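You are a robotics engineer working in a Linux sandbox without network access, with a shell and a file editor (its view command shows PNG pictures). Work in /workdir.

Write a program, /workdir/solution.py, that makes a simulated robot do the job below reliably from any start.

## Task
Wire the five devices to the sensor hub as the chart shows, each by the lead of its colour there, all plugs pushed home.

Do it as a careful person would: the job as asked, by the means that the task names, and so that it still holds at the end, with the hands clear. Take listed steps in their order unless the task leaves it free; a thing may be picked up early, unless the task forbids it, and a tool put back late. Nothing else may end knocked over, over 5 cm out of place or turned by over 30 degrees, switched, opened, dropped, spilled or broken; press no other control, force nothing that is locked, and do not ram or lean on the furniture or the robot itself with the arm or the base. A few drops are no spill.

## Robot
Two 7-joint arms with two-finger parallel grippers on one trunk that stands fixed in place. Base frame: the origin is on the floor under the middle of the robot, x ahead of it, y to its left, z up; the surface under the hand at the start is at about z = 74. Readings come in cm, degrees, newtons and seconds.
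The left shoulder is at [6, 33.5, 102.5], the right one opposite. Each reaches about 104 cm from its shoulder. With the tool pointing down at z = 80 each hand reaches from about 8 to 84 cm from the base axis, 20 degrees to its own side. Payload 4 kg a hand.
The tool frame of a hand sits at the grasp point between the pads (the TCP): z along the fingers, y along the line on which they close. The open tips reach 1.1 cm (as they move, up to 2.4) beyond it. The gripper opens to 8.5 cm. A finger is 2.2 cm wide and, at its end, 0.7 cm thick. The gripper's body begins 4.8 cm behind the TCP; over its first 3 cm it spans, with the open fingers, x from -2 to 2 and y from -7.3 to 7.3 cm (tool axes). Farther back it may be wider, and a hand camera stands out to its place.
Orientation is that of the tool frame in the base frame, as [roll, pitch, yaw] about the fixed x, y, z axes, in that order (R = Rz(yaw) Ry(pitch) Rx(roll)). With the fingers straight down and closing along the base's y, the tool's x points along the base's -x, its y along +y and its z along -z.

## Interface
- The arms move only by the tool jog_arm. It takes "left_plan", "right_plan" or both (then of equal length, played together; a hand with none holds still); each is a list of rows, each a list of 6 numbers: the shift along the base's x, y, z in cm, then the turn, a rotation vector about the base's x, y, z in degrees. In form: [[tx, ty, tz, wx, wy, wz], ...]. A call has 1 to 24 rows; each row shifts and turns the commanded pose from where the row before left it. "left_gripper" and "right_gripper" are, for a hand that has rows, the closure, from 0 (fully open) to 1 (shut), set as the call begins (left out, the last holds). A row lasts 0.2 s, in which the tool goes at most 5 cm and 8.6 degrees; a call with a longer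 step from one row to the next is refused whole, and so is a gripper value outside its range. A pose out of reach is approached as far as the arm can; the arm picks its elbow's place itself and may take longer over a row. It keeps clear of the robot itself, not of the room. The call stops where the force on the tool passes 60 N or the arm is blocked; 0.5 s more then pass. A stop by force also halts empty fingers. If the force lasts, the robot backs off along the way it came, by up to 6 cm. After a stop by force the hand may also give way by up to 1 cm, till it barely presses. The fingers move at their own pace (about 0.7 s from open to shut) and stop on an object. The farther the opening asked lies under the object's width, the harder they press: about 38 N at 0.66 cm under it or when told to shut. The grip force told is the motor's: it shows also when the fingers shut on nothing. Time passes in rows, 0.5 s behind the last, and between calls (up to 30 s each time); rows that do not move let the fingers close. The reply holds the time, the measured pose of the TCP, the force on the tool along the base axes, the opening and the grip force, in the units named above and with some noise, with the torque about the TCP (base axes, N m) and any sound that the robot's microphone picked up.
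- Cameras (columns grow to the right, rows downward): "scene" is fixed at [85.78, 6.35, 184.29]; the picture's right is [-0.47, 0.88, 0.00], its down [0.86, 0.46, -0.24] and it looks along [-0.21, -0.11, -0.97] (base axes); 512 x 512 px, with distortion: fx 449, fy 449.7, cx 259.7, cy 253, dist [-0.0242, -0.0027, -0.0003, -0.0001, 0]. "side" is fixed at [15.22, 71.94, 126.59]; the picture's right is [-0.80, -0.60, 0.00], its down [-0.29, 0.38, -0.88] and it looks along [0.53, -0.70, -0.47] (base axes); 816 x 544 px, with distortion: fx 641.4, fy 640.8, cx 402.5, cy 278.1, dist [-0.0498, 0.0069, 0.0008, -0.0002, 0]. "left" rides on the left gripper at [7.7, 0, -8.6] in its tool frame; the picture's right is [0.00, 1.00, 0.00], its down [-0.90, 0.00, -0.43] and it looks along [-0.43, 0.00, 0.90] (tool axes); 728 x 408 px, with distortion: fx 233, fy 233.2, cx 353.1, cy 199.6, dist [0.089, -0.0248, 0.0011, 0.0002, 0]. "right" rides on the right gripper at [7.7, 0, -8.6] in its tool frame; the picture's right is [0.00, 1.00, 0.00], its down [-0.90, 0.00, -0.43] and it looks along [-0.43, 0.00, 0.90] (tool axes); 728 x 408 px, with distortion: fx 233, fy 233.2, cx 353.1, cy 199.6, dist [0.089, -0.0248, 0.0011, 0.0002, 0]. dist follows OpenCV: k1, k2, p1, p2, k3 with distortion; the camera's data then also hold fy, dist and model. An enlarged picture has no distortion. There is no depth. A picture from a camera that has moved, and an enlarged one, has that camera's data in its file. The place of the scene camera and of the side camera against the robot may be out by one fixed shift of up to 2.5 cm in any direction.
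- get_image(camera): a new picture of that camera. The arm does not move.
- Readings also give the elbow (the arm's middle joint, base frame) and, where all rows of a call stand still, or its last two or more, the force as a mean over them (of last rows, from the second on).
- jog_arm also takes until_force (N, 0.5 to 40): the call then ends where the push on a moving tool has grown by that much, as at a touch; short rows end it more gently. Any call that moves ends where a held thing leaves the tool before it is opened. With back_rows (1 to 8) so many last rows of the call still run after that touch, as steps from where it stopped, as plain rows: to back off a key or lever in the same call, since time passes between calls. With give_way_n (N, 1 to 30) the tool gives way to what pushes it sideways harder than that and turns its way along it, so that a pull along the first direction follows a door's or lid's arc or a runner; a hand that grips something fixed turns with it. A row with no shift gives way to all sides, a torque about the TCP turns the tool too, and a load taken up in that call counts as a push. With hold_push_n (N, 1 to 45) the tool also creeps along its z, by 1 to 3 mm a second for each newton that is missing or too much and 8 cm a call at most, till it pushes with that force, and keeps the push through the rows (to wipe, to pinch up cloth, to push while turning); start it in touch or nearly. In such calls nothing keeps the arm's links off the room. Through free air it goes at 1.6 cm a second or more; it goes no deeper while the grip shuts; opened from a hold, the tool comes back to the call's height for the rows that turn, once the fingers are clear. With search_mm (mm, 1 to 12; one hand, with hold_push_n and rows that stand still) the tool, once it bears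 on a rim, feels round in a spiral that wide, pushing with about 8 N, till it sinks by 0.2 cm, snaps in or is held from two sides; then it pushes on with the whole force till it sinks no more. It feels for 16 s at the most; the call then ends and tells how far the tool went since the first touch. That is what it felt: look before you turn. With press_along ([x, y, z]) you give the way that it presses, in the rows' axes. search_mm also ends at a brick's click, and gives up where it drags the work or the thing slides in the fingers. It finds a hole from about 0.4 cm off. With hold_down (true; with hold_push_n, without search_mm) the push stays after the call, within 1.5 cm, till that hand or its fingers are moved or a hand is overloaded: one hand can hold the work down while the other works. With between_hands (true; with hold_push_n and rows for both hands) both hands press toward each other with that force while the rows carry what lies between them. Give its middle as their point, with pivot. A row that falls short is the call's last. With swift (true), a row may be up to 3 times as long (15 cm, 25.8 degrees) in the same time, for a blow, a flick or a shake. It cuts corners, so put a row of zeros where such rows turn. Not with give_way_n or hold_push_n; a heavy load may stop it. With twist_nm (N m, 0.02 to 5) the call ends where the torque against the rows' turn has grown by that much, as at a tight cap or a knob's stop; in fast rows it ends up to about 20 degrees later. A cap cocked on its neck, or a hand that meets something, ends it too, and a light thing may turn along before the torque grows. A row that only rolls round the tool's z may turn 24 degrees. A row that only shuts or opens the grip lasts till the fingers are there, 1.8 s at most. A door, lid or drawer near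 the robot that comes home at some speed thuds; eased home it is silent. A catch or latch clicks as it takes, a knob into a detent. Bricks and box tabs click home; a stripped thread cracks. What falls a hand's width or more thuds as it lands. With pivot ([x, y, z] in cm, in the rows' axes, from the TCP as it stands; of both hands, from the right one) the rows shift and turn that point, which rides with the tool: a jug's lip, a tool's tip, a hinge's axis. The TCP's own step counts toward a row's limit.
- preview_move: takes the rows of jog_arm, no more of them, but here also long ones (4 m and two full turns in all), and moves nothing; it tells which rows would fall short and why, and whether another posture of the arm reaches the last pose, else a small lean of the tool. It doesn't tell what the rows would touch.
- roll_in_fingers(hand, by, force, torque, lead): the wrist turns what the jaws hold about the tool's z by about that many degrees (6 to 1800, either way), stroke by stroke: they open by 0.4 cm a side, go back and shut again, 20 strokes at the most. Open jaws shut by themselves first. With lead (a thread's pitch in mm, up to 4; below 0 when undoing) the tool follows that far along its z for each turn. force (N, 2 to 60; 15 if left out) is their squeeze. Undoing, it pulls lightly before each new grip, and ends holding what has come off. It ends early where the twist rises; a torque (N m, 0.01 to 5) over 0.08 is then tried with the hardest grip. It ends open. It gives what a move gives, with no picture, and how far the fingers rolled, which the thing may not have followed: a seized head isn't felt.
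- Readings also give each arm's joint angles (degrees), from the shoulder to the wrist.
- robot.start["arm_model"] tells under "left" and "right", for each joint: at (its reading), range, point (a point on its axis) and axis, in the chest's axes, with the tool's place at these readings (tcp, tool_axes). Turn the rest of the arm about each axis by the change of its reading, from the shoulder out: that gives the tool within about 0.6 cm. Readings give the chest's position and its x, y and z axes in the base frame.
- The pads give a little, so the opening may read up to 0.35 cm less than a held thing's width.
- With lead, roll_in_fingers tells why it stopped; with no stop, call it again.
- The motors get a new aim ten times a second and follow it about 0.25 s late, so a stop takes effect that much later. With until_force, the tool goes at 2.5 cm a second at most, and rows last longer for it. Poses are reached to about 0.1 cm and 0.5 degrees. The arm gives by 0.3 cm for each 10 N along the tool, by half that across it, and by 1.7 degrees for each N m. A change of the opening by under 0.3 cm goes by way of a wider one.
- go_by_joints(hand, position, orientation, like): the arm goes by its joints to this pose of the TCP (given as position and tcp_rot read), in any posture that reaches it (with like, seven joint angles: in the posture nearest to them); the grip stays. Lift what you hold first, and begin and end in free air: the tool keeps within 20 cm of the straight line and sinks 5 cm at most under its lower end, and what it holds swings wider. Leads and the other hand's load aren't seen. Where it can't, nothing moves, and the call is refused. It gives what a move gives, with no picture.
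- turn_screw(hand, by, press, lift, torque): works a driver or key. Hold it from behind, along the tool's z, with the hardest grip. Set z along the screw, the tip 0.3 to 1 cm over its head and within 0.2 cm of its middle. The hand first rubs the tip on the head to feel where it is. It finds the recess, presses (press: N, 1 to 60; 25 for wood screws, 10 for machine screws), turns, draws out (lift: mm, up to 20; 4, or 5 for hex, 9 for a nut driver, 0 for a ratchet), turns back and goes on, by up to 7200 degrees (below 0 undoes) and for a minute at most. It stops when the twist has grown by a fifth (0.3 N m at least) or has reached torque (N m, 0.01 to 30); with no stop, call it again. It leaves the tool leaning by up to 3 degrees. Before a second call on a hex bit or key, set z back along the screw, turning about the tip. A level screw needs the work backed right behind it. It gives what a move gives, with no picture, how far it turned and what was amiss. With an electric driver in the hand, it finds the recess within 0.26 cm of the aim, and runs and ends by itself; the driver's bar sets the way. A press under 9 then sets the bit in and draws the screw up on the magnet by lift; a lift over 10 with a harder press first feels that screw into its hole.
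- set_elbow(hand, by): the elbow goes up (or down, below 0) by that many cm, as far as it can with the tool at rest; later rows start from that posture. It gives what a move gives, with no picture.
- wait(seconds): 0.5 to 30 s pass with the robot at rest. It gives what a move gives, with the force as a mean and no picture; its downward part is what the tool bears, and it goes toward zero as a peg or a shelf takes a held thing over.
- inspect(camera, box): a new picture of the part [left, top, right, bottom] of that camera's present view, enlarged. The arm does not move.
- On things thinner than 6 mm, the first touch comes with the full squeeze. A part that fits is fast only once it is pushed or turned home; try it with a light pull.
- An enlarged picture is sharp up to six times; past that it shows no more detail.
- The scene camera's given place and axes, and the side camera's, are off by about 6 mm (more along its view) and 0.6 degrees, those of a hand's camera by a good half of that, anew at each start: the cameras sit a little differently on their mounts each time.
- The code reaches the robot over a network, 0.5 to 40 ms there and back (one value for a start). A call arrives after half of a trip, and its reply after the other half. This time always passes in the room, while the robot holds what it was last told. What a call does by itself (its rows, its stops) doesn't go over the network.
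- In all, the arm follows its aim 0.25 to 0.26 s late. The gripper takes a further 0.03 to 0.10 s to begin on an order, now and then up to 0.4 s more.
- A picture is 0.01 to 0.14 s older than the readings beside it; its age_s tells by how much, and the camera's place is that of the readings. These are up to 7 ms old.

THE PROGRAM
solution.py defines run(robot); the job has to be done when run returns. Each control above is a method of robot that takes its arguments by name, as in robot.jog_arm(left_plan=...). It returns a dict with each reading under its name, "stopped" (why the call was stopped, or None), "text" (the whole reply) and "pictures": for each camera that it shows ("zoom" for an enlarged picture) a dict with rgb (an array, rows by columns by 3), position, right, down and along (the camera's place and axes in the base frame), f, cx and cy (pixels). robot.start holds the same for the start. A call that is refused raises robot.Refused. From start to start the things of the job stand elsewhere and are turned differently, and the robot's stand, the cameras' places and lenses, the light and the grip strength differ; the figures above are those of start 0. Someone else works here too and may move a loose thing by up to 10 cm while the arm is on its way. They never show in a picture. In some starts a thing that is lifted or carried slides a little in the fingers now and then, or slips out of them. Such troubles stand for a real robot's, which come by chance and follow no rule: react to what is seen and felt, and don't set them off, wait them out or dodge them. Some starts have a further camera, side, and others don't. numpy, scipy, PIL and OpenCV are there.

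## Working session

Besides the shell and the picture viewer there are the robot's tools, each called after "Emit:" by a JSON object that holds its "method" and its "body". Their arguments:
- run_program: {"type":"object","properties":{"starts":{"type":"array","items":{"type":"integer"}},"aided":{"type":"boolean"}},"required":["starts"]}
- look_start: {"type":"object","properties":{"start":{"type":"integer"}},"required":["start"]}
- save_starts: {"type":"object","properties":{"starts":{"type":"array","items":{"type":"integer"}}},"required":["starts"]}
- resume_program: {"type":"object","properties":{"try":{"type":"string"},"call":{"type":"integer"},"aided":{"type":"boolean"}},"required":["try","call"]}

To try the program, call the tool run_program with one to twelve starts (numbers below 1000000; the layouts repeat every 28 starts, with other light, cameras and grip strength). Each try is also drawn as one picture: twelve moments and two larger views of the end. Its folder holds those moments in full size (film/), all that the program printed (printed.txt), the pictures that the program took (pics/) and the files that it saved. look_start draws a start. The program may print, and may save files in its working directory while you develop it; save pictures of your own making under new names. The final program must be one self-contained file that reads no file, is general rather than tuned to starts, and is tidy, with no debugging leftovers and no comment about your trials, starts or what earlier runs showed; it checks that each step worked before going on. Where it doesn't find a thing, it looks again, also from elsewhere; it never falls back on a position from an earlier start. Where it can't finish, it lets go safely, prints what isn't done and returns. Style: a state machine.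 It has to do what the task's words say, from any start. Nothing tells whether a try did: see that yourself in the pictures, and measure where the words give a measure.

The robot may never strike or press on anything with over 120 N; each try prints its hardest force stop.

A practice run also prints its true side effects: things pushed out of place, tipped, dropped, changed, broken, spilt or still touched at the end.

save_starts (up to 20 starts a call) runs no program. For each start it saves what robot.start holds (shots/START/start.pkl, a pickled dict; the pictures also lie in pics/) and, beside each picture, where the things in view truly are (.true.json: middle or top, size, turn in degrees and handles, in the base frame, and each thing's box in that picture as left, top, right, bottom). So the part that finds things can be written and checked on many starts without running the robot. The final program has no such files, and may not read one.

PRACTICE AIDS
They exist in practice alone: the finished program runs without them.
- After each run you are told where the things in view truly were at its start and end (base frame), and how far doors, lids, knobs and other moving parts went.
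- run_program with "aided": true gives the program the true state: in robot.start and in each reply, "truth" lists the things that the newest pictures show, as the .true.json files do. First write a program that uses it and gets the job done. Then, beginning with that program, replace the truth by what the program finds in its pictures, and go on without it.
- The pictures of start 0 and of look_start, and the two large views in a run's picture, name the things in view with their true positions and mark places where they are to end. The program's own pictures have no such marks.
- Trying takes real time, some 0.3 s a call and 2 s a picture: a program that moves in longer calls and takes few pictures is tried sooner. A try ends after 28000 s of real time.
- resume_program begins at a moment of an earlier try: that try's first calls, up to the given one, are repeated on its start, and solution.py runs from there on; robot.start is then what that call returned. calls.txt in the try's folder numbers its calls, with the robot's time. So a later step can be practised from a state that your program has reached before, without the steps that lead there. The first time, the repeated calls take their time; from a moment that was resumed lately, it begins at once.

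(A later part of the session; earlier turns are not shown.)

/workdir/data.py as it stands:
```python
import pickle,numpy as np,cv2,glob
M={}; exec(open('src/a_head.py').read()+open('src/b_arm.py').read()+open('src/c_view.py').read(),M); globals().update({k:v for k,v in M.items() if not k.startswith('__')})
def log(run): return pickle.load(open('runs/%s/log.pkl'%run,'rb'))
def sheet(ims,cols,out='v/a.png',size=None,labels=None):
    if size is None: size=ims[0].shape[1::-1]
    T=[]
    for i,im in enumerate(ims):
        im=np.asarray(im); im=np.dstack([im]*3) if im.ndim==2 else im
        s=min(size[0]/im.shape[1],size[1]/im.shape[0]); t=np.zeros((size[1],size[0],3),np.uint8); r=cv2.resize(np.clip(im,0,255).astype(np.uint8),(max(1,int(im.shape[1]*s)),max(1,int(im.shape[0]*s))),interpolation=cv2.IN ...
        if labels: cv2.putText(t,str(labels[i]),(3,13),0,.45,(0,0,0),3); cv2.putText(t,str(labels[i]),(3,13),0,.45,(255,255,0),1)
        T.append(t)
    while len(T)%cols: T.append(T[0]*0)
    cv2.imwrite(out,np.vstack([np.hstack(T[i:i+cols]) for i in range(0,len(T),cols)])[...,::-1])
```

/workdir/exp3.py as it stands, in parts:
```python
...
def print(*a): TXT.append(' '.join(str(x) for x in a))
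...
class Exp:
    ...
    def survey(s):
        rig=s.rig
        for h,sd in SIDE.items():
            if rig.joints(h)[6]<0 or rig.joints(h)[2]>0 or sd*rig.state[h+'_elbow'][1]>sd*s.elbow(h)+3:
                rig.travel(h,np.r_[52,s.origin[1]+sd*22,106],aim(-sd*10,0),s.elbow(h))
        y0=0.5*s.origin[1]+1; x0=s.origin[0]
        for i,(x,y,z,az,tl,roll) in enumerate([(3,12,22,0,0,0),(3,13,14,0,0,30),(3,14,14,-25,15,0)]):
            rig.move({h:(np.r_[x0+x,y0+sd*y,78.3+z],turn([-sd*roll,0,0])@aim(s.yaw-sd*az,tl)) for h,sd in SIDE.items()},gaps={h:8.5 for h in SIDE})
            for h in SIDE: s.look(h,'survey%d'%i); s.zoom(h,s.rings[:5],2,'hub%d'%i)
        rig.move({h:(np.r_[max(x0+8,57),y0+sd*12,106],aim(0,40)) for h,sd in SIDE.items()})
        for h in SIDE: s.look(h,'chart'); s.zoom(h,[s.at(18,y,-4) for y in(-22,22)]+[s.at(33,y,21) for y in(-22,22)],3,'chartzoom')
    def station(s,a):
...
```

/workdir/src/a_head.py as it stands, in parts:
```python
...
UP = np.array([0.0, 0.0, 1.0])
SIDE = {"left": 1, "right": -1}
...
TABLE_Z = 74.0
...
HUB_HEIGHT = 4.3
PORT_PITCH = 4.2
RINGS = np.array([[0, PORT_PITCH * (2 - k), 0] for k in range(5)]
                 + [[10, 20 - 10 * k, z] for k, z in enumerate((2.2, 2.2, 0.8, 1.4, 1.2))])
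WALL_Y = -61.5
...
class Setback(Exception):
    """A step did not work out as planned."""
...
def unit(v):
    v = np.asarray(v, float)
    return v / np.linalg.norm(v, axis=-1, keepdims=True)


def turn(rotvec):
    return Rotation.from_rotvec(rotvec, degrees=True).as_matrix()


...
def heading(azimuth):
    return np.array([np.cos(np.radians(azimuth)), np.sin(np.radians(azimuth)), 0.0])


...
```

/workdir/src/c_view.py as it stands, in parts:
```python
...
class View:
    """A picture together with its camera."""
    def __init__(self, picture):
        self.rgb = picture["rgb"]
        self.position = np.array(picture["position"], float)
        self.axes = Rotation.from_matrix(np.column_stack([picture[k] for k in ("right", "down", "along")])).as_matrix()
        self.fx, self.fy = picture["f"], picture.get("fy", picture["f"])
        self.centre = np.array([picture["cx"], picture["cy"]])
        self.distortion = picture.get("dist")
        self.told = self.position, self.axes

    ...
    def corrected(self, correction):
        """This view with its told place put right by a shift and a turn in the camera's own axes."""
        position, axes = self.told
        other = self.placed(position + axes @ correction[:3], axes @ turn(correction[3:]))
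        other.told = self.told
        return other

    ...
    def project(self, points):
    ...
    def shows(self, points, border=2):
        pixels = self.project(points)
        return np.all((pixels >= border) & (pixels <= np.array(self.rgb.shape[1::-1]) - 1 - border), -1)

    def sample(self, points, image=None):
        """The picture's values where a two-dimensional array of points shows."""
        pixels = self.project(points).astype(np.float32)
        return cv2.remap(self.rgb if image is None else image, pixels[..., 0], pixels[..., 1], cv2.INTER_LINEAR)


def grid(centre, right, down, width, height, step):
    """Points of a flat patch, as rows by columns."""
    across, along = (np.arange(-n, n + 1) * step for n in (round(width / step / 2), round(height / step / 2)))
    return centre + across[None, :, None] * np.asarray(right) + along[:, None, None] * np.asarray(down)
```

View /workdir/v/a.png

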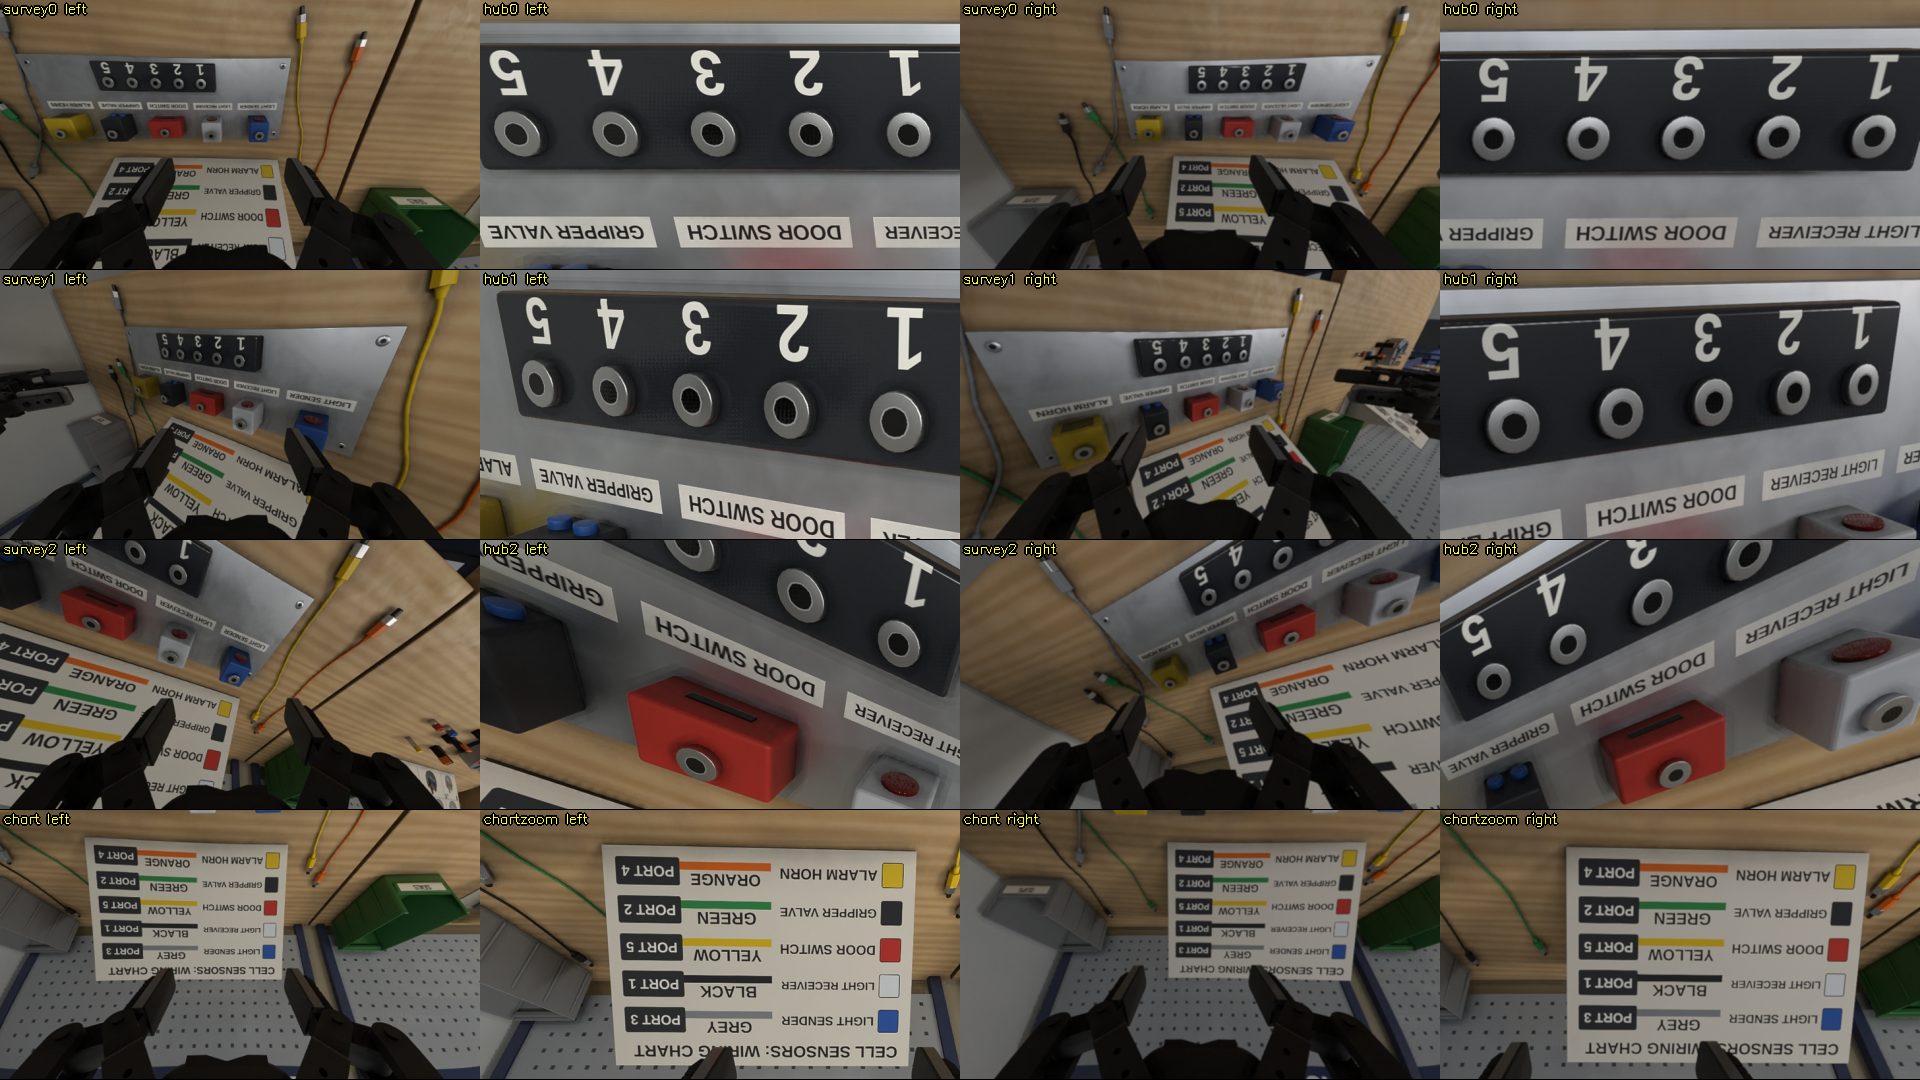

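```bash
cd /workdir && cat > src/d_board.py <<'E'


# ---------------------------------------------------------------- the board

class Board:
    """The plate with the hub and the devices; its x runs from the hub to the devices."""

    def __init__(self, origin, yaw):
        self.origin, self.yaw = np.array(origin, float), yaw
        self.axes = turn(yaw * UP)
        self.rings = self.origin + RINGS @ self.axes.T

    def at(self, x, y, z):
        return self.origin + self.axes @ [x, y, z]

    def local(self, points):
        return (points - self.origin) @ self.axes


def find_hub(view):
    """The board, roughly, from the row of five rings on the hub; None if the picture has no such row."""
    step, best, board = 0.15, 0.5, None
    along, across = np.moveaxis(grid([0, 0], [1, 0], [0, 1], 2.6, 20.6, step), -1, 0)
    radius = np.hypot(along, (across + PORT_PITCH / 2) % PORT_PITCH - PORT_PITCH / 2)
    row = cv2.GaussianBlur(np.float32((radius > HOLE_RADIUS) & (radius < RING_RADIUS)), (0, 0), 0.8)
    for yaw in np.arange(-21, 22, 1.5):
        points = grid([52, 0, TABLE_Z + HUB_HEIGHT], heading(yaw), heading(yaw + 90), 50, 80, step)
        light = np.sqrt(view.sample(points).mean(2, dtype=np.float32))
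        _, score, _, (column, line) = cv2.minMaxLoc(cv2.matchTemplate(light, row, cv2.TM_CCOEFF_NORMED))
        if score > best:
            best, board = score, Board(points[line + row.shape[0] // 2, column + row.shape[1] // 2], yaw)
    return board


def spot_hole(view, centre, reach):
    """The pixel at which a socket's hole shows, within reach of centre; None if it is not clear."""
    step, rim = 0.03, HOLE_RADIUS + 0.2
    points = grid(centre, [1, 0, 0], [0, 1, 0], 2 * (reach + rim), 2 * (reach + rim), step)
    if not view.shows(grid(centre, [1, 0, 0], [0, 1, 0], 1.6, 1.6, 0.8)).all():
        return None
    light = cv2.GaussianBlur(view.sample(points, view.rgb.mean(2, dtype=np.float32)), (0, 0), 1)
    slope = np.dstack([cv2.Sobel(light, -1, 1, 0), cv2.Sobel(light, -1, 0, 1)])
    steepness = np.linalg.norm(slope, axis=2, keepdims=True)
    slope /= steepness + 0.3 * np.percentile(steepness, 95) + 1
    offsets = grid([0, 0], [1, 0], [0, 1], 2 * rim, 2 * rim, step)
    radius = np.linalg.norm(offsets, axis=2, keepdims=True) + 1e-6
    weight = np.exp(-((radius - HOLE_RADIUS) / 0.05) ** 2)
    score = cv2.matchTemplate(slope, np.float32(offsets / radius * weight / weight.sum()), cv2.TM_CCORR)
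    _, best, _, place = cv2.minMaxLoc(cv2.resize(score, None, fx=8, fy=8, interpolation=cv2.INTER_CUBIC))
    shift = ((np.array(place) + 0.5) / 8 - np.array(score.shape) / 2) * step
    return view.project(centre + [*shift, 0]) if best > 0.45 else None


def calibrate(board, views):
    """Fit the board's place and both hand cameras' corrections to the sockets seen in (hand, view) pairs."""
    def unpack(x):
        return Board(x[:3], x[3]), {"left": x[4:10], "right": x[10:]}

    def misfit(x):
        board, correction = unpack(x)
        errors = [(view.corrected(correction[hand]).project(board.rings[rings]) - pixels).ravel() / scale
                  for hand, view, rings, pixels, scale in sightings]
        return np.concatenate([*errors, x[4:] / np.tile([0.3, 0.3, 0.3, 0.4, 0.4, 0.4], 2),
                               [(x[2] - TABLE_Z - HUB_HEIGHT) / 0.3]])

    x = np.r_[board.origin, board.yaw, np.zeros(12)]
    for reach in (1.2, 0.5, 0.25):
        board, correction = unpack(x)
        sightings = []
        for hand, view in views:
            found = {k: spot_hole(view.corrected(correction[hand]), ring, reach) for k, ring in enumerate(board.rings)}
            rings = [k for k in found if found[k] is not None]
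            if rings:
                sightings.append((hand, view, rings, np.array([found[k] for k in rings]), 0.1 + view.fx / 2500))
        fit = least_squares(misfit, x, loss="cauchy", f_scale=2 + 8 * reach * (reach > 0.3))
        x = fit.x
    counts = [sum(len(rings) for seen_by, _, rings, _, _ in sightings if seen_by == hand) for hand in SIDE]
    if min(counts) < 14 or np.median(np.abs(fit.fun)) > 2:
        raise Setback("the sockets were not seen well enough")
    if DEBUG: print(counts, np.median(np.abs(fit.fun)).round(2), (np.abs(fit.fun)>4).sum(), np.sqrt(np.diag(np.linalg.inv(fit.jac.T@fit.jac))).round(2)); calibrate.s=sightings
    return unpack(x)
E
python3 - <<'E'
s=open('/workdir/src/a_head.py').read()
s=s.replace("PORT_PITCH = 4.2\n","PORT_PITCH = 4.2\nHOLE_RADIUS, RING_RADIUS = 0.45, 0.95\n")
open('/workdir/src/a_head.py','w').write(s)
s=open('/workdir/data.py').read()
s=s.replace("M={}; exec(open('src/a_head.py').read()+open('src/b_arm.py').read()+open('src/c_view.py').read(),M)","np.set_printoptions(suppress=True,precision=2,linewidth=200)\nM={'DEBUG':True}; exec(compile(''.join(open(f).read() for f in sorted(glob.glob('/workdir/src/*.py'))),'/workdir/all.py','exec'),M); open('/workdir/all.py','w').write(''.join(open(f).read() for f in sorted(glob.glob('/workdir/src/*.py'))))")
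open('/workdir/data.py','w').write(s)
E
cat > t_cal.py <<'E'
from data import *
import time
out={}; RES=[]
for k in (0,1,4,12,15,16,22,27):
    L=log('012_start%d'%k); t=time.time()
    V=[(e['cam'],View(e['pic'])) for e in L if e['tag'][:3] in('sur','hub')]
    b=find_hub(V[0][1]); t1=time.time()-t
    b2,c=calibrate(b,V)
    print(k,b.origin,b.yaw,'->',b2.origin,round(b2.yaw,2),c['left'],c['right'],'%.1f %.1f'%(t1,time.time()-t))
    out[k]=(b2.origin,b2.yaw,c)
    # free ring offsets
    S=calibrate.s
    def res(d):
        P=b2.rings+d.reshape(10,3); return np.concatenate([(v.corrected(c[h]).project(P[r])-px).ravel()/sc for h,v,r,px,sc in S])
    RES.append(least_squares(res,np.zeros(30),loss='cauchy',f_scale=2).x.reshape(10,3))
print(np.mean(RES,0).T.round(3),np.std(RES,0).T)
pickle.dump(out,open('cal012.pkl','wb'))
E
OMP_NUM_THREADS=1 python3 t_cal.py
```

```text
Traceback (most recent call last):
  File "/workdir/t_cal.py", line 8, in <module>
    b2,c=calibrate(b,V)
         ~~~~~~~~~^^^^^
  File "/workdir/all.py", line 427, in calibrate
    raise Setback("the sockets were not seen well enough")
Setback: the sockets were not seen well enough
```

```bash
cd /workdir && cat > t.py <<'E'
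from data import *
L=log('012_start0')
V=[(e['cam'],View(e['pic'])) for e in L if e['tag'][:3] in('sur','hub')]
b=find_hub(V[0][1]); print(b.origin,b.yaw)
T=[]
for h,v in V[:6]:
    for r in b.rings:
        p=spot_hole(v,r,1.2); t=v.sample(grid(r,[1,0,0],[0,1,0],4,4,.03)); T.append(t); print(None if p is None else (p-v.project(r)).round(1),end=' ')
    print()
sheet(T,10)
E
python3 t.py
```

```text
[34.93 14.57 78.3 ] 13.5
None None None None None None None [-9.   0.3] None None 
None None None None None None None None None None 
None None None None None None None [6.6 5.7] None None 
None None None None None None None None None None 
None None None None None None None None None None 
None None None None None None None None None None 
```

```bash
cd /workdir && cat >> src/c_view.py <<'E'


def likeness(image, pattern, floor):
    """The correlation of a pattern with each part of an image; parts flatter than floor count less."""
    pattern, ones = pattern - pattern.mean(), np.full_like(pattern, 1 / pattern.size)
    mean, square = (cv2.matchTemplate(values, ones, cv2.TM_CCORR) for values in (image, image * image))
    spread = np.sqrt(np.maximum(square - mean * mean, 0) + floor ** 2)
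    return cv2.matchTemplate(image, pattern, cv2.TM_CCORR) / (spread * pattern.std() * pattern.size)
E
sed -i 's/cv2.minMaxLoc(cv2.matchTemplate(light, row, cv2.TM_CCOEFF_NORMED))/cv2.minMaxLoc(likeness(light, row, 0.3))/' src/d_board.py; OMP_NUM_THREADS=1 python3 t_cal.py
```

```text
[36, 41] 0.83 0 [0.03 0.02 0.02 0.03 0.03 0.04 0.02 0.06 0.04 0.04 0.02 0.04 0.01 0.05 0.03 0.03]
0 [52.6 -2.7 78.3] 0.0 -> [52.95 -2.46 78.22] -0.17 [0.07 0.25 0.41 0.06 0.08 0.15] [ 0.05 -0.14 -0.01 -0.35 -0.06 -0.08] 1.9 6.9
[36, 41] 0.9 1 [0.02 0.02 0.02 0.03 0.03 0.04 0.02 0.05 0.03 0.04 0.02 0.04 0.01 0.05 0.03 0.03]
1 [47.65 -7.5  78.3 ] 0.0 -> [47.91 -7.46 78.25] -0.09 [ 0.3   0.3  -0.47 -0.02  0.29 -0.08] [ 0.02  0.24 -0.32 -0.22 -0.19  0.03] 1.8 6.6
[41, 37] 0.82 0 [0.03 0.01 0.02 0.03 0.02 0.04 0.01 0.05 0.03 0.03 0.03 0.04 0.02 0.05 0.03 0.04]
4 [57.7   7.35 78.3 ] 0.0 -> [57.97  7.59 78.29] 0.02 [ 0.35  0.04  0.3  -0.07 -0.22  0.1 ] [ 0.13 -0.17 -0.42 -0.69 -0.22 -0.12] 1.5 6.6
[36, 42] 0.86 0 [0.03 0.02 0.02 0.03 0.03 0.04 0.02 0.05 0.03 0.04 0.03 0.04 0.01 0.05 0.04 0.04]
12 [47.8 -2.7 78.3] 0.0 -> [47.89 -2.53 78.25] 0.14 [ 0.18 -0.09  0.04 -0.12  0.13 -0.03] [-0.17  0.24 -0.73  0.32 -0.5   0.3 ] 1.6 6.9
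[42, 35] 0.88 0 [0.03 0.01 0.02 0.04 0.02 0.04 0.01 0.04 0.03 0.03 0.03 0.05 0.02 0.06 0.04 0.05]
15 [52.75 12.9  78.3 ] 0.0 -> [52.89 12.52 78.23] -0.07 [-0.24  0.04 -0.02 -0.06  0.   -0.21] [-0.08 -0.25 -0.19 -0.65  0.07  0.04] 1.5 6.7
[42, 36] 1.19 12 [0.03 0.02 0.02 0.04 0.03 0.04 0.01 0.06 0.04 0.04 0.03 0.05 0.02 0.06 0.04 0.05]
16 [47.8  7.5 78.3] 0.0 -> [47.74  7.66 78.16] 0.2 [ 0.3   0.06 -0.23  0.2   0.15 -0.22] [ 0.02  0.   -0.06 -0.12 -0.42 -0.38] 1.5 6.7
[36, 41] 0.93 10 [0.03 0.02 0.02 0.04 0.03 0.05 0.02 0.07 0.04 0.05 0.03 0.04 0.01 0.05 0.04 0.04]
22 [57.55 -2.55 78.3 ] 0.0 -> [57.87 -2.45 78.19] -0.07 [-0.37  0.05  0.58 -0.04  0.55 -0.09] [-0.27  0.    0.12  0.21  0.04  0.05] 1.5 6.6
[40, 35] 0.81 0 [0.03 0.01 0.02 0.04 0.02 0.04 0.01 0.04 0.04 0.03 0.03 0.04 0.02 0.05 0.04 0.04]
27 [42.85 12.3  78.3 ] 0.0 -> [42.83 12.57 78.2 ] -0.09 [ 0.07  0.04 -0.01  0.38  0.36 -0.04] [-0.2  -0.14 -0.17 -0.26 -0.03  0.33] 1.9 6.8
[[-0.01  0.    0.    0.01  0.01 -0.01 -0.02 -0.01 -0.01  0.01]
 [ 0.01  0.   -0.    0.    0.    0.   -0.01 -0.01 -0.01 -0.01]
 [-0.    0.01 -0.    0.    0.   -0.01  0.01  0.    0.01 -0.01]] [[0.01 0.   0.   0.   0.   0.01 0.01 0.01 0.01 0.01]
 [0.   0.   0.   0.   0.   0.01 0.01 0.01 0.01 0.01]
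 [0.01 0.01 0.   0.01 0.01 0.01 0.01 0.02 0.02 0.01]]
```

```bash
cd /workdir && cat > t.py <<'E'
from data import *
for k in (16,22,0):
    L=log('012_start%d'%k); E=[e for e in L if e['tag'][:3] in('sur','hub')]
    V=[(e['cam'],View(e['pic'])) for e in E]
    b,c=calibrate(Board(pickle.load(open('cal012.pkl','rb'))[k][0],0),V)
    for e,(h,v,r,px,sc) in zip(E,calibrate.s):
        d=(v.corrected(c[h]).project(b.rings[r])-px)*233/v.fx
        print(e['tag'],h,e['pic'].get('age_s'),len(r),d.mean(0),d.std(0),v.position,np.round(np.array(e['last'][h+'_position']),2))
E
python3 t.py
```

```text
[42, 36] 1.19 12 [0.03 0.02 0.02 0.04 0.03 0.04 0.01 0.06 0.04 0.04 0.03 0.05 0.02 0.06 0.04 0.05]
survey0 left 0.079 10 [-0.1  0.1] [0.19 0.25] [ 43.26  16.72 109.04] [ 50.95  16.74 100.36]
hub0 left 0.076 5 [-0.29 -0.21] [0.18 0.09] [ 43.26  16.72 109.04] [ 50.95  16.74 100.36]
survey0 right 0.079 10 [-0.04  0.32] [0.14 0.27] [ 43.34  -7.18 108.96] [ 51.    -7.23 100.38]
hub0 right 0.086 5 [-0.3  -0.12] [0.03 0.03] [ 43.33  -7.18 108.98] [ 51.    -7.23 100.38]
survey1 left 0.088 10 [0.23 0.31] [0.15 0.17] [43.33 21.89 99.92] [51.06 17.62 92.37]
hub1 left 0.085 5 [ 0.04 -0.13] [0.06 0.08] [43.34 21.89 99.92] [51.06 17.62 92.37]
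survey1 right 0.088 9 [0.66 0.27] [0.19 0.27] [ 43.29 -12.69  99.64] [50.94 -8.27 92.33]
hub1 right 0.095 5 [ 0.09 -0.11] [0.12 0.12] [ 43.29 -12.69  99.63] [50.94 -8.27 92.33]
survey2 left 0.079 7 [-0.28  0.94] [0.15 0.27] [42.04 14.78 98.51] [50.84 18.87 92.15]
hub2 left 0.086 5 [ 0.16 -0.07] [0.2  0.12] [42.05 14.79 98.51] [50.84 18.87 92.15]
survey2 right 0.079 4 [0.27 0.22] [0.58 0.14] [42.2  -5.17 98.5 ] [50.89 -9.31 92.27]
hub2 right 0.076 3 [ 0.1 -0.4] [0.44 0.28] [42.2  -5.17 98.49] [50.89 -9.31 92.27]
[36, 41] 0.91 10 [0.03 0.02 0.02 0.04 0.03 0.05 0.02 0.07 0.04 0.05 0.03 0.04 0.01 0.05 0.04 0.04]
survey0 left 0.108 10 [ 0.09 -0.19] [0.12 0.13] [ 53.3   11.95 108.93] [ 61.01  11.93 100.25]
hub0 left 0.081 5 [-0.72  0.15] [0.07 0.09] [ 53.29  11.95 108.91] [ 61.01  11.93 100.25]
survey0 right 0.099 10 [0.07 0.05] [0.07 0.08] [ 53.21 -12.18 108.77] [ 60.91 -12.21 100.24]
hub0 right 0.092 5 [-0.14 -0.81] [0.09 0.03] [ 53.21 -12.19 108.82] [ 60.91 -12.21 100.24]
survey1 left 0.086 9 [0.39 0.27] [0.15 0.13] [53.16 16.84 99.9 ] [60.86 12.47 92.4 ]
hub1 left 0.103 5 [-0.11 -0.28] [0.03 0.08] [53.17 16.83 99.91] [60.86 12.47 92.4 ]
survey1 right 0.088 10 [0.21 0.19] [0.12 0.19] [ 53.26 -17.65  99.85] [ 60.99 -13.29  92.49]
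hub1 right 0.081 5 [-0.18 -0.13] [0.07 0.08] [ 53.26 -17.65  99.85] [ 60.99 -13.29  92.49]
survey2 left 0.102 4 [0.05 0.21] [0.05 0.09] [52.28  9.82 98.55] [61.07 13.84 92.22]
hub2 left 0.095 3 [-0.11 -0.13] [0.17 0.14] [52.27  9.81 98.55] [61.07 13.84 92.22]
survey2 right 0.08 7 [0.04 0.24] [0.08 0.07] [ 52.3  -10.18  98.6 ] [ 61.06 -14.29  92.26]
hub2 right 0.106 4 [ 0.   -0.11] [0.08 0.03] [ 52.29 -10.19  98.59] [ 61.06 -14.29  92.26]
[36, 41] 0.83 0 [0.03 0.02 0.02 0.03 0.03 0.04 0.02 0.06 0.04 0.04 0.02 0.04 0.01 0.05 0.03 0.03]
survey0 left 0.042 10 [0.04 0.08] [0.12 0.14] [ 48.3   11.73 108.97] [ 55.91  11.74 100.29]
hub0 left 0.025 5 [-0.23 -0.27] [0.07 0.08] [ 48.3   11.73 108.97] [ 55.91  11.74 100.29]
survey0 right 0.016 10 [0.03 0.14] [0.06 0.13] [ 48.18 -12.08 108.86] [ 55.89 -12.1  100.31]
hub0 right 0.042 5 [-0.25 -0.17] [0.06 0.02] [ 48.18 -12.09 108.86] [ 55.89 -12.1  100.31]
survey1 left 0.036 9 [0.34 0.4 ] [0.09 0.14] [48.48 17.18 99.68] [56.09 12.86 92.16]
hub1 left 0.019 5 [-0.04 -0.07] [0.02 0.07] [48.48 17.18 99.67] [56.09 12.86 92.16]
survey1 right 0.043 10 [0.2  0.29] [0.05 0.19] [ 48.37 -17.5   99.81] [ 56.01 -13.23  92.32]
hub1 right 0.026 5 [-0.03 -0.05] [0.03 0.04] [ 48.37 -17.51  99.81] [ 56.01 -13.23  92.32]
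survey2 left 0.019 4 [0.08 0.06] [0.06 0.16] [47.17  9.51 98.85] [55.9  13.65 92.5 ]
hub2 left 0.045 3 [-0.08 -0.08] [0.12 0.2 ] [47.17  9.51 98.85] [55.9  13.65 92.5 ]
survey2 right 0.037 7 [0.1  0.16] [0.11 0.09] [ 47.26 -10.31  98.58] [ 56.03 -14.43  92.35]
hub2 right 0.043 4 [-0.12 -0.22] [0.14 0.07] [ 47.26 -10.31  98.58] [ 56.03 -14.43  92.35]
```

```bash
cd /workdir && sed -i 's/self.centre = np.array(\[picture\["cx"\], picture\["cy"\]\])/self.centre = np.array([picture["cx"], picture["cy"]]) - 0.5/' src/c_view.py && OMP_NUM_THREADS=1 python3 t_cal.py; python3 t.py | head -26
```

```text
[36, 40] 0.62 0 [0.03 0.01 0.02 0.03 0.03 0.04 0.02 0.05 0.03 0.04 0.02 0.04 0.01 0.04 0.03 0.03]
0 [52.6  -2.55 78.3 ] 0.0 -> [52.92 -2.47 78.24] -0.12 [ 0.07  0.21  0.44  0.09 -0.01  0.15] [ 0.02 -0.12 -0.02 -0.22 -0.07 -0.1 ] 2.0 7.0
[36, 41] 0.55 1 [0.02 0.01 0.01 0.03 0.02 0.03 0.01 0.04 0.03 0.03 0.02 0.03 0.01 0.04 0.03 0.03]
1 [47.65 -7.5  78.3 ] 0.0 -> [47.89 -7.47 78.27] -0.02 [ 0.29  0.25 -0.43 -0.01  0.22 -0.11] [ 0.01  0.27 -0.32 -0.09 -0.22  0.  ] 2.1 6.9
[41, 37] 0.52 0 [0.02 0.01 0.01 0.03 0.02 0.03 0.01 0.04 0.03 0.03 0.02 0.03 0.01 0.04 0.03 0.03]
4 [57.85  7.35 78.3 ] 0.0 -> [57.94  7.56 78.3 ] 0.08 [ 0.34 -0.02  0.31 -0.06 -0.3   0.08] [ 0.08 -0.13 -0.39 -0.52 -0.2  -0.14] 1.5 6.6
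[36, 42] 0.64 0 [0.03 0.01 0.02 0.03 0.03 0.04 0.02 0.05 0.03 0.03 0.03 0.04 0.01 0.04 0.04 0.03]
12 [47.8 -2.7 78.3] 0.0 -> [47.88 -2.54 78.26] 0.21 [ 0.17 -0.14  0.08 -0.13  0.05 -0.07] [-0.2   0.28 -0.72  0.45 -0.5   0.26] 1.5 6.6
[42, 35] 0.63 0 [0.03 0.01 0.02 0.03 0.02 0.03 0.01 0.04 0.03 0.03 0.02 0.04 0.02 0.04 0.03 0.04]
15 [52.75 12.9  78.3 ] 0.0 -> [52.87 12.48 78.25] -0.08 [-0.26 -0.01 -0.01 -0.03 -0.12 -0.22] [-0.15 -0.22 -0.15 -0.47  0.1   0.1 ] 1.6 6.5
[42, 36] 0.96 9 [0.04 0.02 0.02 0.04 0.03 0.05 0.01 0.05 0.04 0.03 0.03 0.05 0.02 0.05 0.04 0.04]
16 [47.8  7.5 78.3] 0.0 -> [47.69  7.62 78.14] 0.24 [ 0.29 -0.05 -0.22  0.17  0.03 -0.24] [-0.06 -0.02 -0.02  0.01 -0.41 -0.38] 1.4 6.6
[36, 41] 0.67 5 [0.03 0.01 0.02 0.03 0.03 0.04 0.01 0.06 0.04 0.04 0.03 0.04 0.01 0.05 0.04 0.04]
22 [57.55 -2.55 78.3 ] 0.0 -> [57.87 -2.42 78.22] 0.0 [-0.32  0.03  0.62 -0.    0.42 -0.19] [-0.25  0.05  0.12  0.37  0.02 -0.02] 1.5 6.4
[40, 35] 0.56 1 [0.02 0.01 0.01 0.03 0.02 0.03 0.01 0.04 0.04 0.03 0.03 0.04 0.02 0.05 0.04 0.04]
27 [43.   12.45 78.3 ] 0.0 -> [42.77 12.53 78.21] -0.08 [ 0.05 -0.05 -0.02  0.36  0.24 -0.02] [-0.27 -0.16 -0.14 -0.12  0.01  0.34] 1.9 6.5
[[-0.    0.   -0.   -0.   -0.    0.01  0.01  0.01 -0.01  0.01]
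 [ 0.    0.   -0.   -0.    0.   -0.01  0.   -0.01  0.01  0.02]
 [-0.01 -0.   -0.01  0.    0.01 -0.   -0.01 -0.01  0.02  0.02]] [[0.   0.   0.   0.   0.   0.01 0.01 0.01 0.01 0.02]
 [0.   0.   0.   0.   0.   0.01 0.01 0.01 0.01 0.03]
 [0.01 0.01 0.   0.   0.01 0.02 0.02 0.02 0.01 0.02]]
[42, 36] 0.98 10 [0.04 0.02 0.02 0.04 0.03 0.05 0.01 0.05 0.04 0.03 0.03 0.05 0.02 0.05 0.04 0.04]
survey0 left 0.079 10 [-0.32 -0.18] [0.26 0.25] [ 43.26  16.72 109.04] [ 50.95  16.74 100.36]
hub0 left 0.076 5 [-0.21 -0.06] [0.2  0.07] [ 43.26  16.72 109.04] [ 50.95  16.74 100.36]
survey0 right 0.079 10 [-0.21  0.06] [0.13 0.21] [ 43.34  -7.18 108.96] [ 51.    -7.23 100.38]
hub0 right 0.086 5 [-0.11 -0.03] [0.05 0.04] [ 43.33  -7.18 108.98] [ 51.    -7.23 100.38]
survey1 left 0.088 10 [0.11 0.1 ] [0.17 0.1 ] [43.33 21.89 99.92] [51.06 17.62 92.37]
hub1 left 0.085 5 [ 0.22 -0.01] [0.08 0.09] [43.34 21.89 99.92] [51.06 17.62 92.37]
survey1 right 0.088 9 [0.47 0.05] [0.28 0.22] [ 43.29 -12.69  99.64] [50.94 -8.27 92.33]
hub1 right 0.095 5 [0.23 0.01] [0.15 0.11] [ 43.29 -12.69  99.63] [50.94 -8.27 92.33]
survey2 left 0.079 7 [-0.46  0.66] [0.27 0.29] [42.04 14.78 98.51] [50.84 18.87 92.15]
hub2 left 0.086 5 [ 0.2 -0.1] [0.26 0.1 ] [42.05 14.79 98.51] [50.84 18.87 92.15]
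survey2 right 0.079 4 [0.11 0.04] [0.68 0.13] [42.2  -5.17 98.5 ] [50.89 -9.31 92.27]
hub2 right 0.076 3 [ 0.17 -0.29] [0.54 0.26] [42.2  -5.17 98.49] [50.89 -9.31 92.27]
[36, 41] 0.71 5 [0.03 0.01 0.02 0.03 0.03 0.04 0.01 0.06 0.04 0.04 0.03 0.04 0.01 0.05 0.04 0.04]
survey0 left 0.108 10 [ 0.03 -0.42] [0.09 0.11] [ 53.3   11.95 108.93] [ 61.01  11.93 100.25]
hub0 left 0.081 5 [-0.44  0.21] [0.03 0.08] [ 53.29  11.95 108.91] [ 61.01  11.93 100.25]
survey0 right 0.099 10 [-0.13 -0.  ] [0.17 0.03] [ 53.21 -12.18 108.77] [ 60.91 -12.21 100.24]
hub0 right 0.092 5 [-0.04 -0.48] [0.05 0.03] [ 53.21 -12.19 108.82] [ 60.91 -12.21 100.24]
survey1 left 0.086 9 [0.14 0.13] [0.13 0.12] [53.16 16.84 99.9 ] [60.86 12.47 92.4 ]
hub1 left 0.103 5 [ 0.02 -0.09] [0.02 0.06] [53.17 16.83 99.91] [60.86 12.47 92.4 ]
survey1 right 0.088 10 [ 0.02 -0.02] [0.09 0.21] [ 53.26 -17.65  99.85] [ 60.99 -13.29  92.49]
hub1 right 0.081 5 [0.02 0.06] [0.09 0.1 ] [ 53.26 -17.65  99.85] [ 60.99 -13.29  92.49]
survey2 left 0.102 4 [-0.07  0.14] [0.07 0.06] [52.28  9.82 98.55] [61.07 13.84 92.22]
hub2 left 0.095 3 [ 0.01 -0.01] [0.11 0.1 ] [52.27  9.81 98.55] [61.07 13.84 92.22]
survey2 right 0.08 7 [-0.04  0.09] [0.2  0.14] [ 52.3  -10.18  98.6 ] [ 61.06 -14.29  92.26]
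hub2 right 0.106 4 [0.15 0.02] [0.07 0.04] [ 52.29 -10.19  98.59] [ 61.06 -14.29  92.26]
```

```bash
cd /workdir && cat > t.py <<'E'
from data import *
import copy
C=pickle.load(open('cal012.pkl','rb'))
for k in (16,22,0,27,12):
    L=log('012_start%d'%k); E=[e for e in L if e['tag'][:3] in('sur','hub')]
    V=[(e['cam'],View(e['pic'])) for e in E]
    b,c=calibrate(Board(C[k][0],0),V); S=calibrate.s
    for mode in (0,1,3,5):
        def res(x):
            B=Board(x[:3],x[3]); r=[]
            for h,v,rings,px,sc in S:
                o=4 if h=='left' else 15; w=v.corrected(x[o:o+6]); e=x[o+6:o+11]*(np.arange(5)<mode)
                loc=(B.rings[rings]-w.position)@w.axes; u=loc[:,:2]/loc[:,2:]
                u=u*(1+e[0]/100+e[3]/100*(u*u).sum(1,keepdims=True))*[1+e[4]/100,1]+e[1:3]/233
                P=w.position+np.c_[u,np.ones(len(u))]@w.axes.T
                r.append(((w.project(P)-px)/sc).ravel())
            return np.r_[np.concatenate(r),x[4:]/np.tile([.3,.3,.3,.4,.4,.4,2,3,3,2,1],2),(x[2]-78.3)/.3]
        f=least_squares(res,np.r_[b.origin,b.yaw,np.zeros(22)],loss='cauchy',f_scale=2)
        print(k,mode,'%.0f'%f.cost,f.x[:4],f.x[4:15],f.x[15:])
E
python3 t.py
```

```text
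[42, 36] 0.98 10 [0.04 0.02 0.02 0.04 0.03 0.05 0.01 0.05 0.04 0.03 0.03 0.05 0.02 0.05 0.04 0.04]
16 0 149 [47.69  7.62 78.14  0.24] [ 0.3  -0.05 -0.22  0.16  0.03 -0.24 -0.   -0.   -0.    0.    0.  ] [-0.06 -0.03 -0.02  0.01 -0.4  -0.39  0.    0.    0.    0.    0.  ]
16 1 136 [47.67  7.69 78.12  0.21] [ 0.32 -0.05 -0.07  0.16  0.14 -0.2  -0.67  0.   -0.    0.   -0.  ] [-0.14 -0.04 -0.3   0.08 -0.09 -0.32  1.53  0.    0.    0.    0.  ]
16 3 115 [47.57  7.75 78.11  0.19] [ 0.6   0.01 -0.32  0.06  0.12 -0.24  0.34  1.99  1.98 -0.    0.  ] [-0.24 -0.1  -0.5   0.01 -0.1  -0.3   2.07 -1.35  0.62  0.    0.  ]
16 5 110 [47.56  7.75 78.12  0.18] [ 0.6   0.01 -0.31  0.06  0.11 -0.24  0.25  2.02  1.99 -0.04  0.06] [-0.28 -0.07 -0.61 -0.02  0.5  -0.23  2.46  0.78  1.09  0.71  0.42]
[36, 41] 0.71 5 [0.03 0.01 0.02 0.03 0.03 0.04 0.01 0.06 0.04 0.04 0.03 0.04 0.01 0.05 0.04 0.04]
22 0 94 [57.87 -2.42 78.22 -0.  ] [-0.33  0.03  0.62  0.    0.42 -0.19 -0.    0.   -0.   -0.    0.  ] [-0.25  0.05  0.12  0.37  0.02 -0.01  0.    0.    0.    0.    0.  ]
22 1 93 [57.87 -2.41 78.22 -0.  ] [-0.31  0.04  0.62  0.03  0.41 -0.19  0.01 -0.   -0.    0.   -0.  ] [-0.26  0.05  0.08  0.37  0.06 -0.    0.22  0.    0.    0.    0.  ]
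22 3 82 [57.94 -2.4  78.25  0.04] [-0.33  0.12  0.58 -0.15  0.48 -0.22  0.11  0.12  0.76  0.    0.  ] [-0.13  0.09  0.13  0.21  0.12 -0.04 -0.02  1.23  0.41  0.    0.  ]
22 5 80 [57.96 -2.4  78.25  0.04] [-0.34  0.13  0.59 -0.1   0.6  -0.19  0.24  0.49  0.52 -0.1  -0.26] [-0.11  0.09  0.07  0.15  0.18 -0.05  0.3   1.64  0.53  0.19 -0.15]
[36, 40] 0.58 0 [0.03 0.01 0.02 0.03 0.03 0.04 0.02 0.05 0.03 0.04 0.02 0.04 0.01 0.04 0.03 0.03]
0 0 51 [52.93 -2.47 78.24 -0.12] [ 0.07  0.21  0.44  0.09 -0.01  0.15 -0.   -0.    0.   -0.   -0.  ] [ 0.01 -0.12 -0.01 -0.22 -0.06 -0.1   0.    0.    0.    0.    0.  ]
0 1 48 [52.93 -2.44 78.24 -0.11] [ 0.06  0.22  0.51  0.08  0.06  0.16 -0.34 -0.   -0.    0.   -0.  ] [ 0.02 -0.12 -0.09 -0.22 -0.01 -0.1   0.39  0.    0.    0.    0.  ]
0 3 45 [52.96 -2.43 78.25 -0.09] [ 0.06  0.25  0.5   0.04  0.08  0.14 -0.32  0.02  0.22  0.    0.  ] [ 0.09 -0.12 -0.05 -0.26  0.02 -0.12  0.22  0.62 -0.04  0.    0.  ]
0 5 43 [52.97 -2.42 78.24 -0.08] [ 0.06  0.25  0.52  0.05  0.22  0.15 -0.38  0.54  0.18 -0.17 -0.09] [ 0.12 -0.14 -0.02 -0.18 -0.03 -0.16  0.3   0.58 -0.57 -0.02 -0.22]
[40, 35] 0.57 1 [0.02 0.01 0.01 0.03 0.02 0.03 0.01 0.04 0.04 0.03 0.03 0.04 0.02 0.05 0.04 0.04]
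27 0 51 [42.78 12.53 78.21 -0.08] [ 0.05 -0.05 -0.02  0.36  0.25 -0.02  0.    0.    0.    0.    0.  ] [-0.27 -0.15 -0.14 -0.11  0.01  0.33  0.    0.    0.    0.    0.  ]
27 1 49 [42.78 12.52 78.21 -0.06] [ 0.05 -0.04 -0.05  0.38  0.23 -0.03  0.2   0.    0.   -0.    0.  ] [-0.3  -0.13 -0.17 -0.09  0.07  0.34  0.27  0.    0.    0.    0.  ]
27 3 37 [42.71 12.54 78.18 -0.11] [ 0.15 -0.07 -0.09  0.37  0.22 -0.01  0.33  0.57  0.39 -0.    0.  ] [-0.42 -0.2  -0.23  0.18  0.05  0.36  0.54 -1.11 -1.01  0.    0.  ]
27 5 35 [42.71 12.53 78.18 -0.13] [ 0.14 -0.06 -0.16  0.28  0.14  0.    0.54  0.26  0.78  0.18 -0.02] [-0.45 -0.18 -0.2   0.22 -0.09  0.38  0.38 -1.91 -0.98 -0.26  0.16]
[36, 42] 0.64 0 [0.03 0.01 0.02 0.03 0.03 0.04 0.02 0.05 0.03 0.03 0.03 0.04 0.01 0.04 0.04 0.04]
12 0 62 [47.88 -2.54 78.26  0.2 ] [ 0.18 -0.14  0.08 -0.13  0.05 -0.07 -0.   -0.   -0.   -0.   -0.  ] [-0.2   0.27 -0.72  0.44 -0.5   0.26  0.    0.    0.    0.    0.  ]
12 1 53 [47.89 -2.52 78.25  0.21] [ 0.23 -0.11  0.04 -0.07 -0.02 -0.09  0.31  0.    0.    0.    0.  ] [-0.2   0.28 -0.82  0.46 -0.45  0.26  0.53  0.    0.    0.    0.  ]
12 3 49 [47.91 -2.51 78.26  0.26] [ 0.24 -0.11  0.08  0.03  0.05 -0.11  0.18  0.25 -0.49 -0.   -0.  ] [-0.13  0.27 -0.76  0.41 -0.39  0.24  0.3   0.78 -0.03  0.    0.  ]
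12 5 41 [47.93 -2.49 78.26  0.28] [ 0.24 -0.08  0.12  0.01  0.23 -0.12 -0.04  0.91 -0.34 -0.29  0.07] [-0.09  0.25 -0.83  0.42 -0.33  0.17  0.81  1.17 -0.26  0.23 -0.39]
```

```bash
cd /workdir && cat > t.py <<'E'
from data import *
C=pickle.load(open('cal012.pkl','rb'))
L=log('012_start12'); E=[e for e in L if e['tag']=='chartzoom']
V=[View(e['pic']).corrected(C[12][2][e['cam']]) for e in E]
px=[np.array([(185,53),(661,64),(649,385),(206,387)]),np.array([(191,56),(649,65),(617,384),(193,384)])]
P=least_squares(lambda x:np.concatenate([(v.project(x.reshape(4,3))-p).ravel() for v,p in zip(V,px)]),np.tile([78,0,85.],4)).x.reshape(4,3)
print(P,[t for t in E[0]['truth'] if 'chart' in t['name']])
c=P.mean(0); r=unit(P[0]-P[1]+P[3]-P[2]); d=unit(P[0]+P[1]-P[2]-P[3]); print(c,r,d,np.linalg.norm(P-np.roll(P,1,0),axis=1))
I=[v.sample(grid(c,r,d,48,32,.05)) for v in V]
for im in I:
    for x in range(-24,25,2): cv2.putText(im,str(x),(int((x+24)*20)-5,12),0,.35,(255,255,0),1); im[15:25,min(960,int((x+24)*20))]=255
    for y in range(-14,16,2): cv2.putText(im,str(y),(0,int((y+16)*20)+4),0,.35,(255,255,0),1); im[int((y+16)*20),25:40]=255
sheet(I,2)
E
python3 t.py
```

```text
[[ 67.04 -18.1   74.53]
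 [ 68.02  23.85  74.6 ]
 [ 83.21  23.74 100.35]
 [ 81.77 -18.33 100.75]] [{'name': 'wiring chart', 'centre': [77.0, 2.7, 87.3], 'size': [42.0, 19.3, 26.5], 'yaw': -92.0, 'tilt': 0, 'foot_top_z': [74.0, 100.5]}]
[75.01  2.79 87.56] [-0.03 -1.    0.  ] [-0.5   0.01 -0.87] [30.07 41.96 29.89 42.1 ]
```

View /workdir/v/a.png

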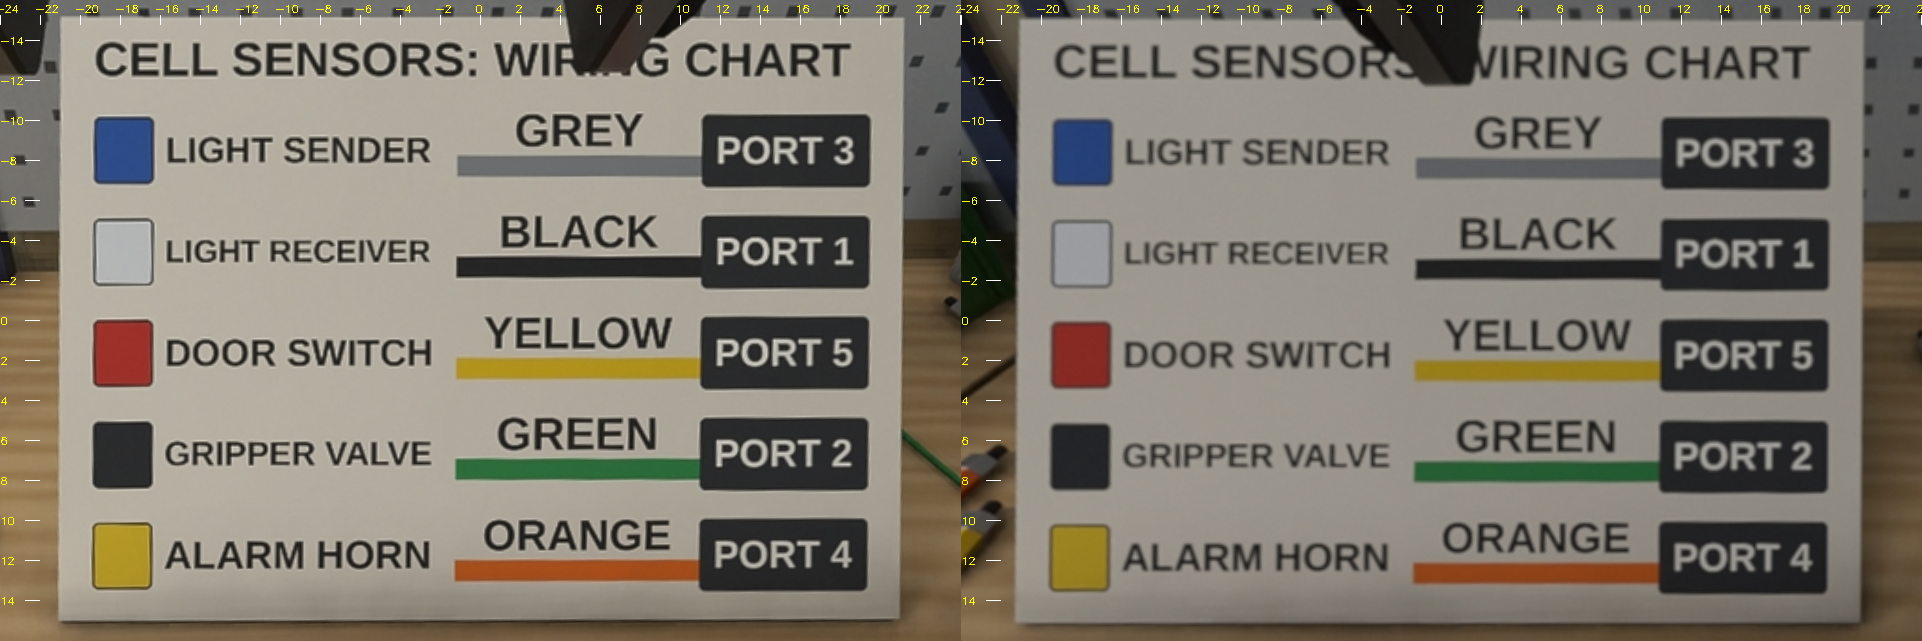

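```bash
cd /workdir && cat > t.py <<'E'
from data import *
C=pickle.load(open('cal012.pkl','rb'))
L=log('012_start12'); B=Board(*C[12][:2]); I=[]
for tag,z,x,w,h,st in (('hub0',-.5,-1,24,8,.025),('hub1',-.5,-1,24,8,.025),('survey0',0,4,60,24,.0625),('survey0',-3.55,4,60,24,.0625)):
  for e in [e for e in L if e['tag']==tag]:
    v=View(e['pic']).corrected(C[12][2][e['cam']]); im=v.sample(grid(B.at(x,0,z),-B.axes[:,1],-B.axes[:,0],w,h,st))
    for a in range(-w//2,w//2+1,1 if w<30 else 5): cv2.putText(im,str(-a),(int((a+w/2)/st)-5,12),0,.35,(255,255,0),1); im[15:25,min(960,int((a+w/2)/st))]=255
    for a in range(-h//2+1,h//2,1 if w<30 else 2): cv2.putText(im,str(x-a),(0,int((a+h/2)/st)+4),0,.35,(255,255,0),1); im[int((a+h/2)/st),25:40]=255
    I.append(im)
sheet(I,2,size=(961,385))
E
python3 t.py
```

```text
(no output)
```

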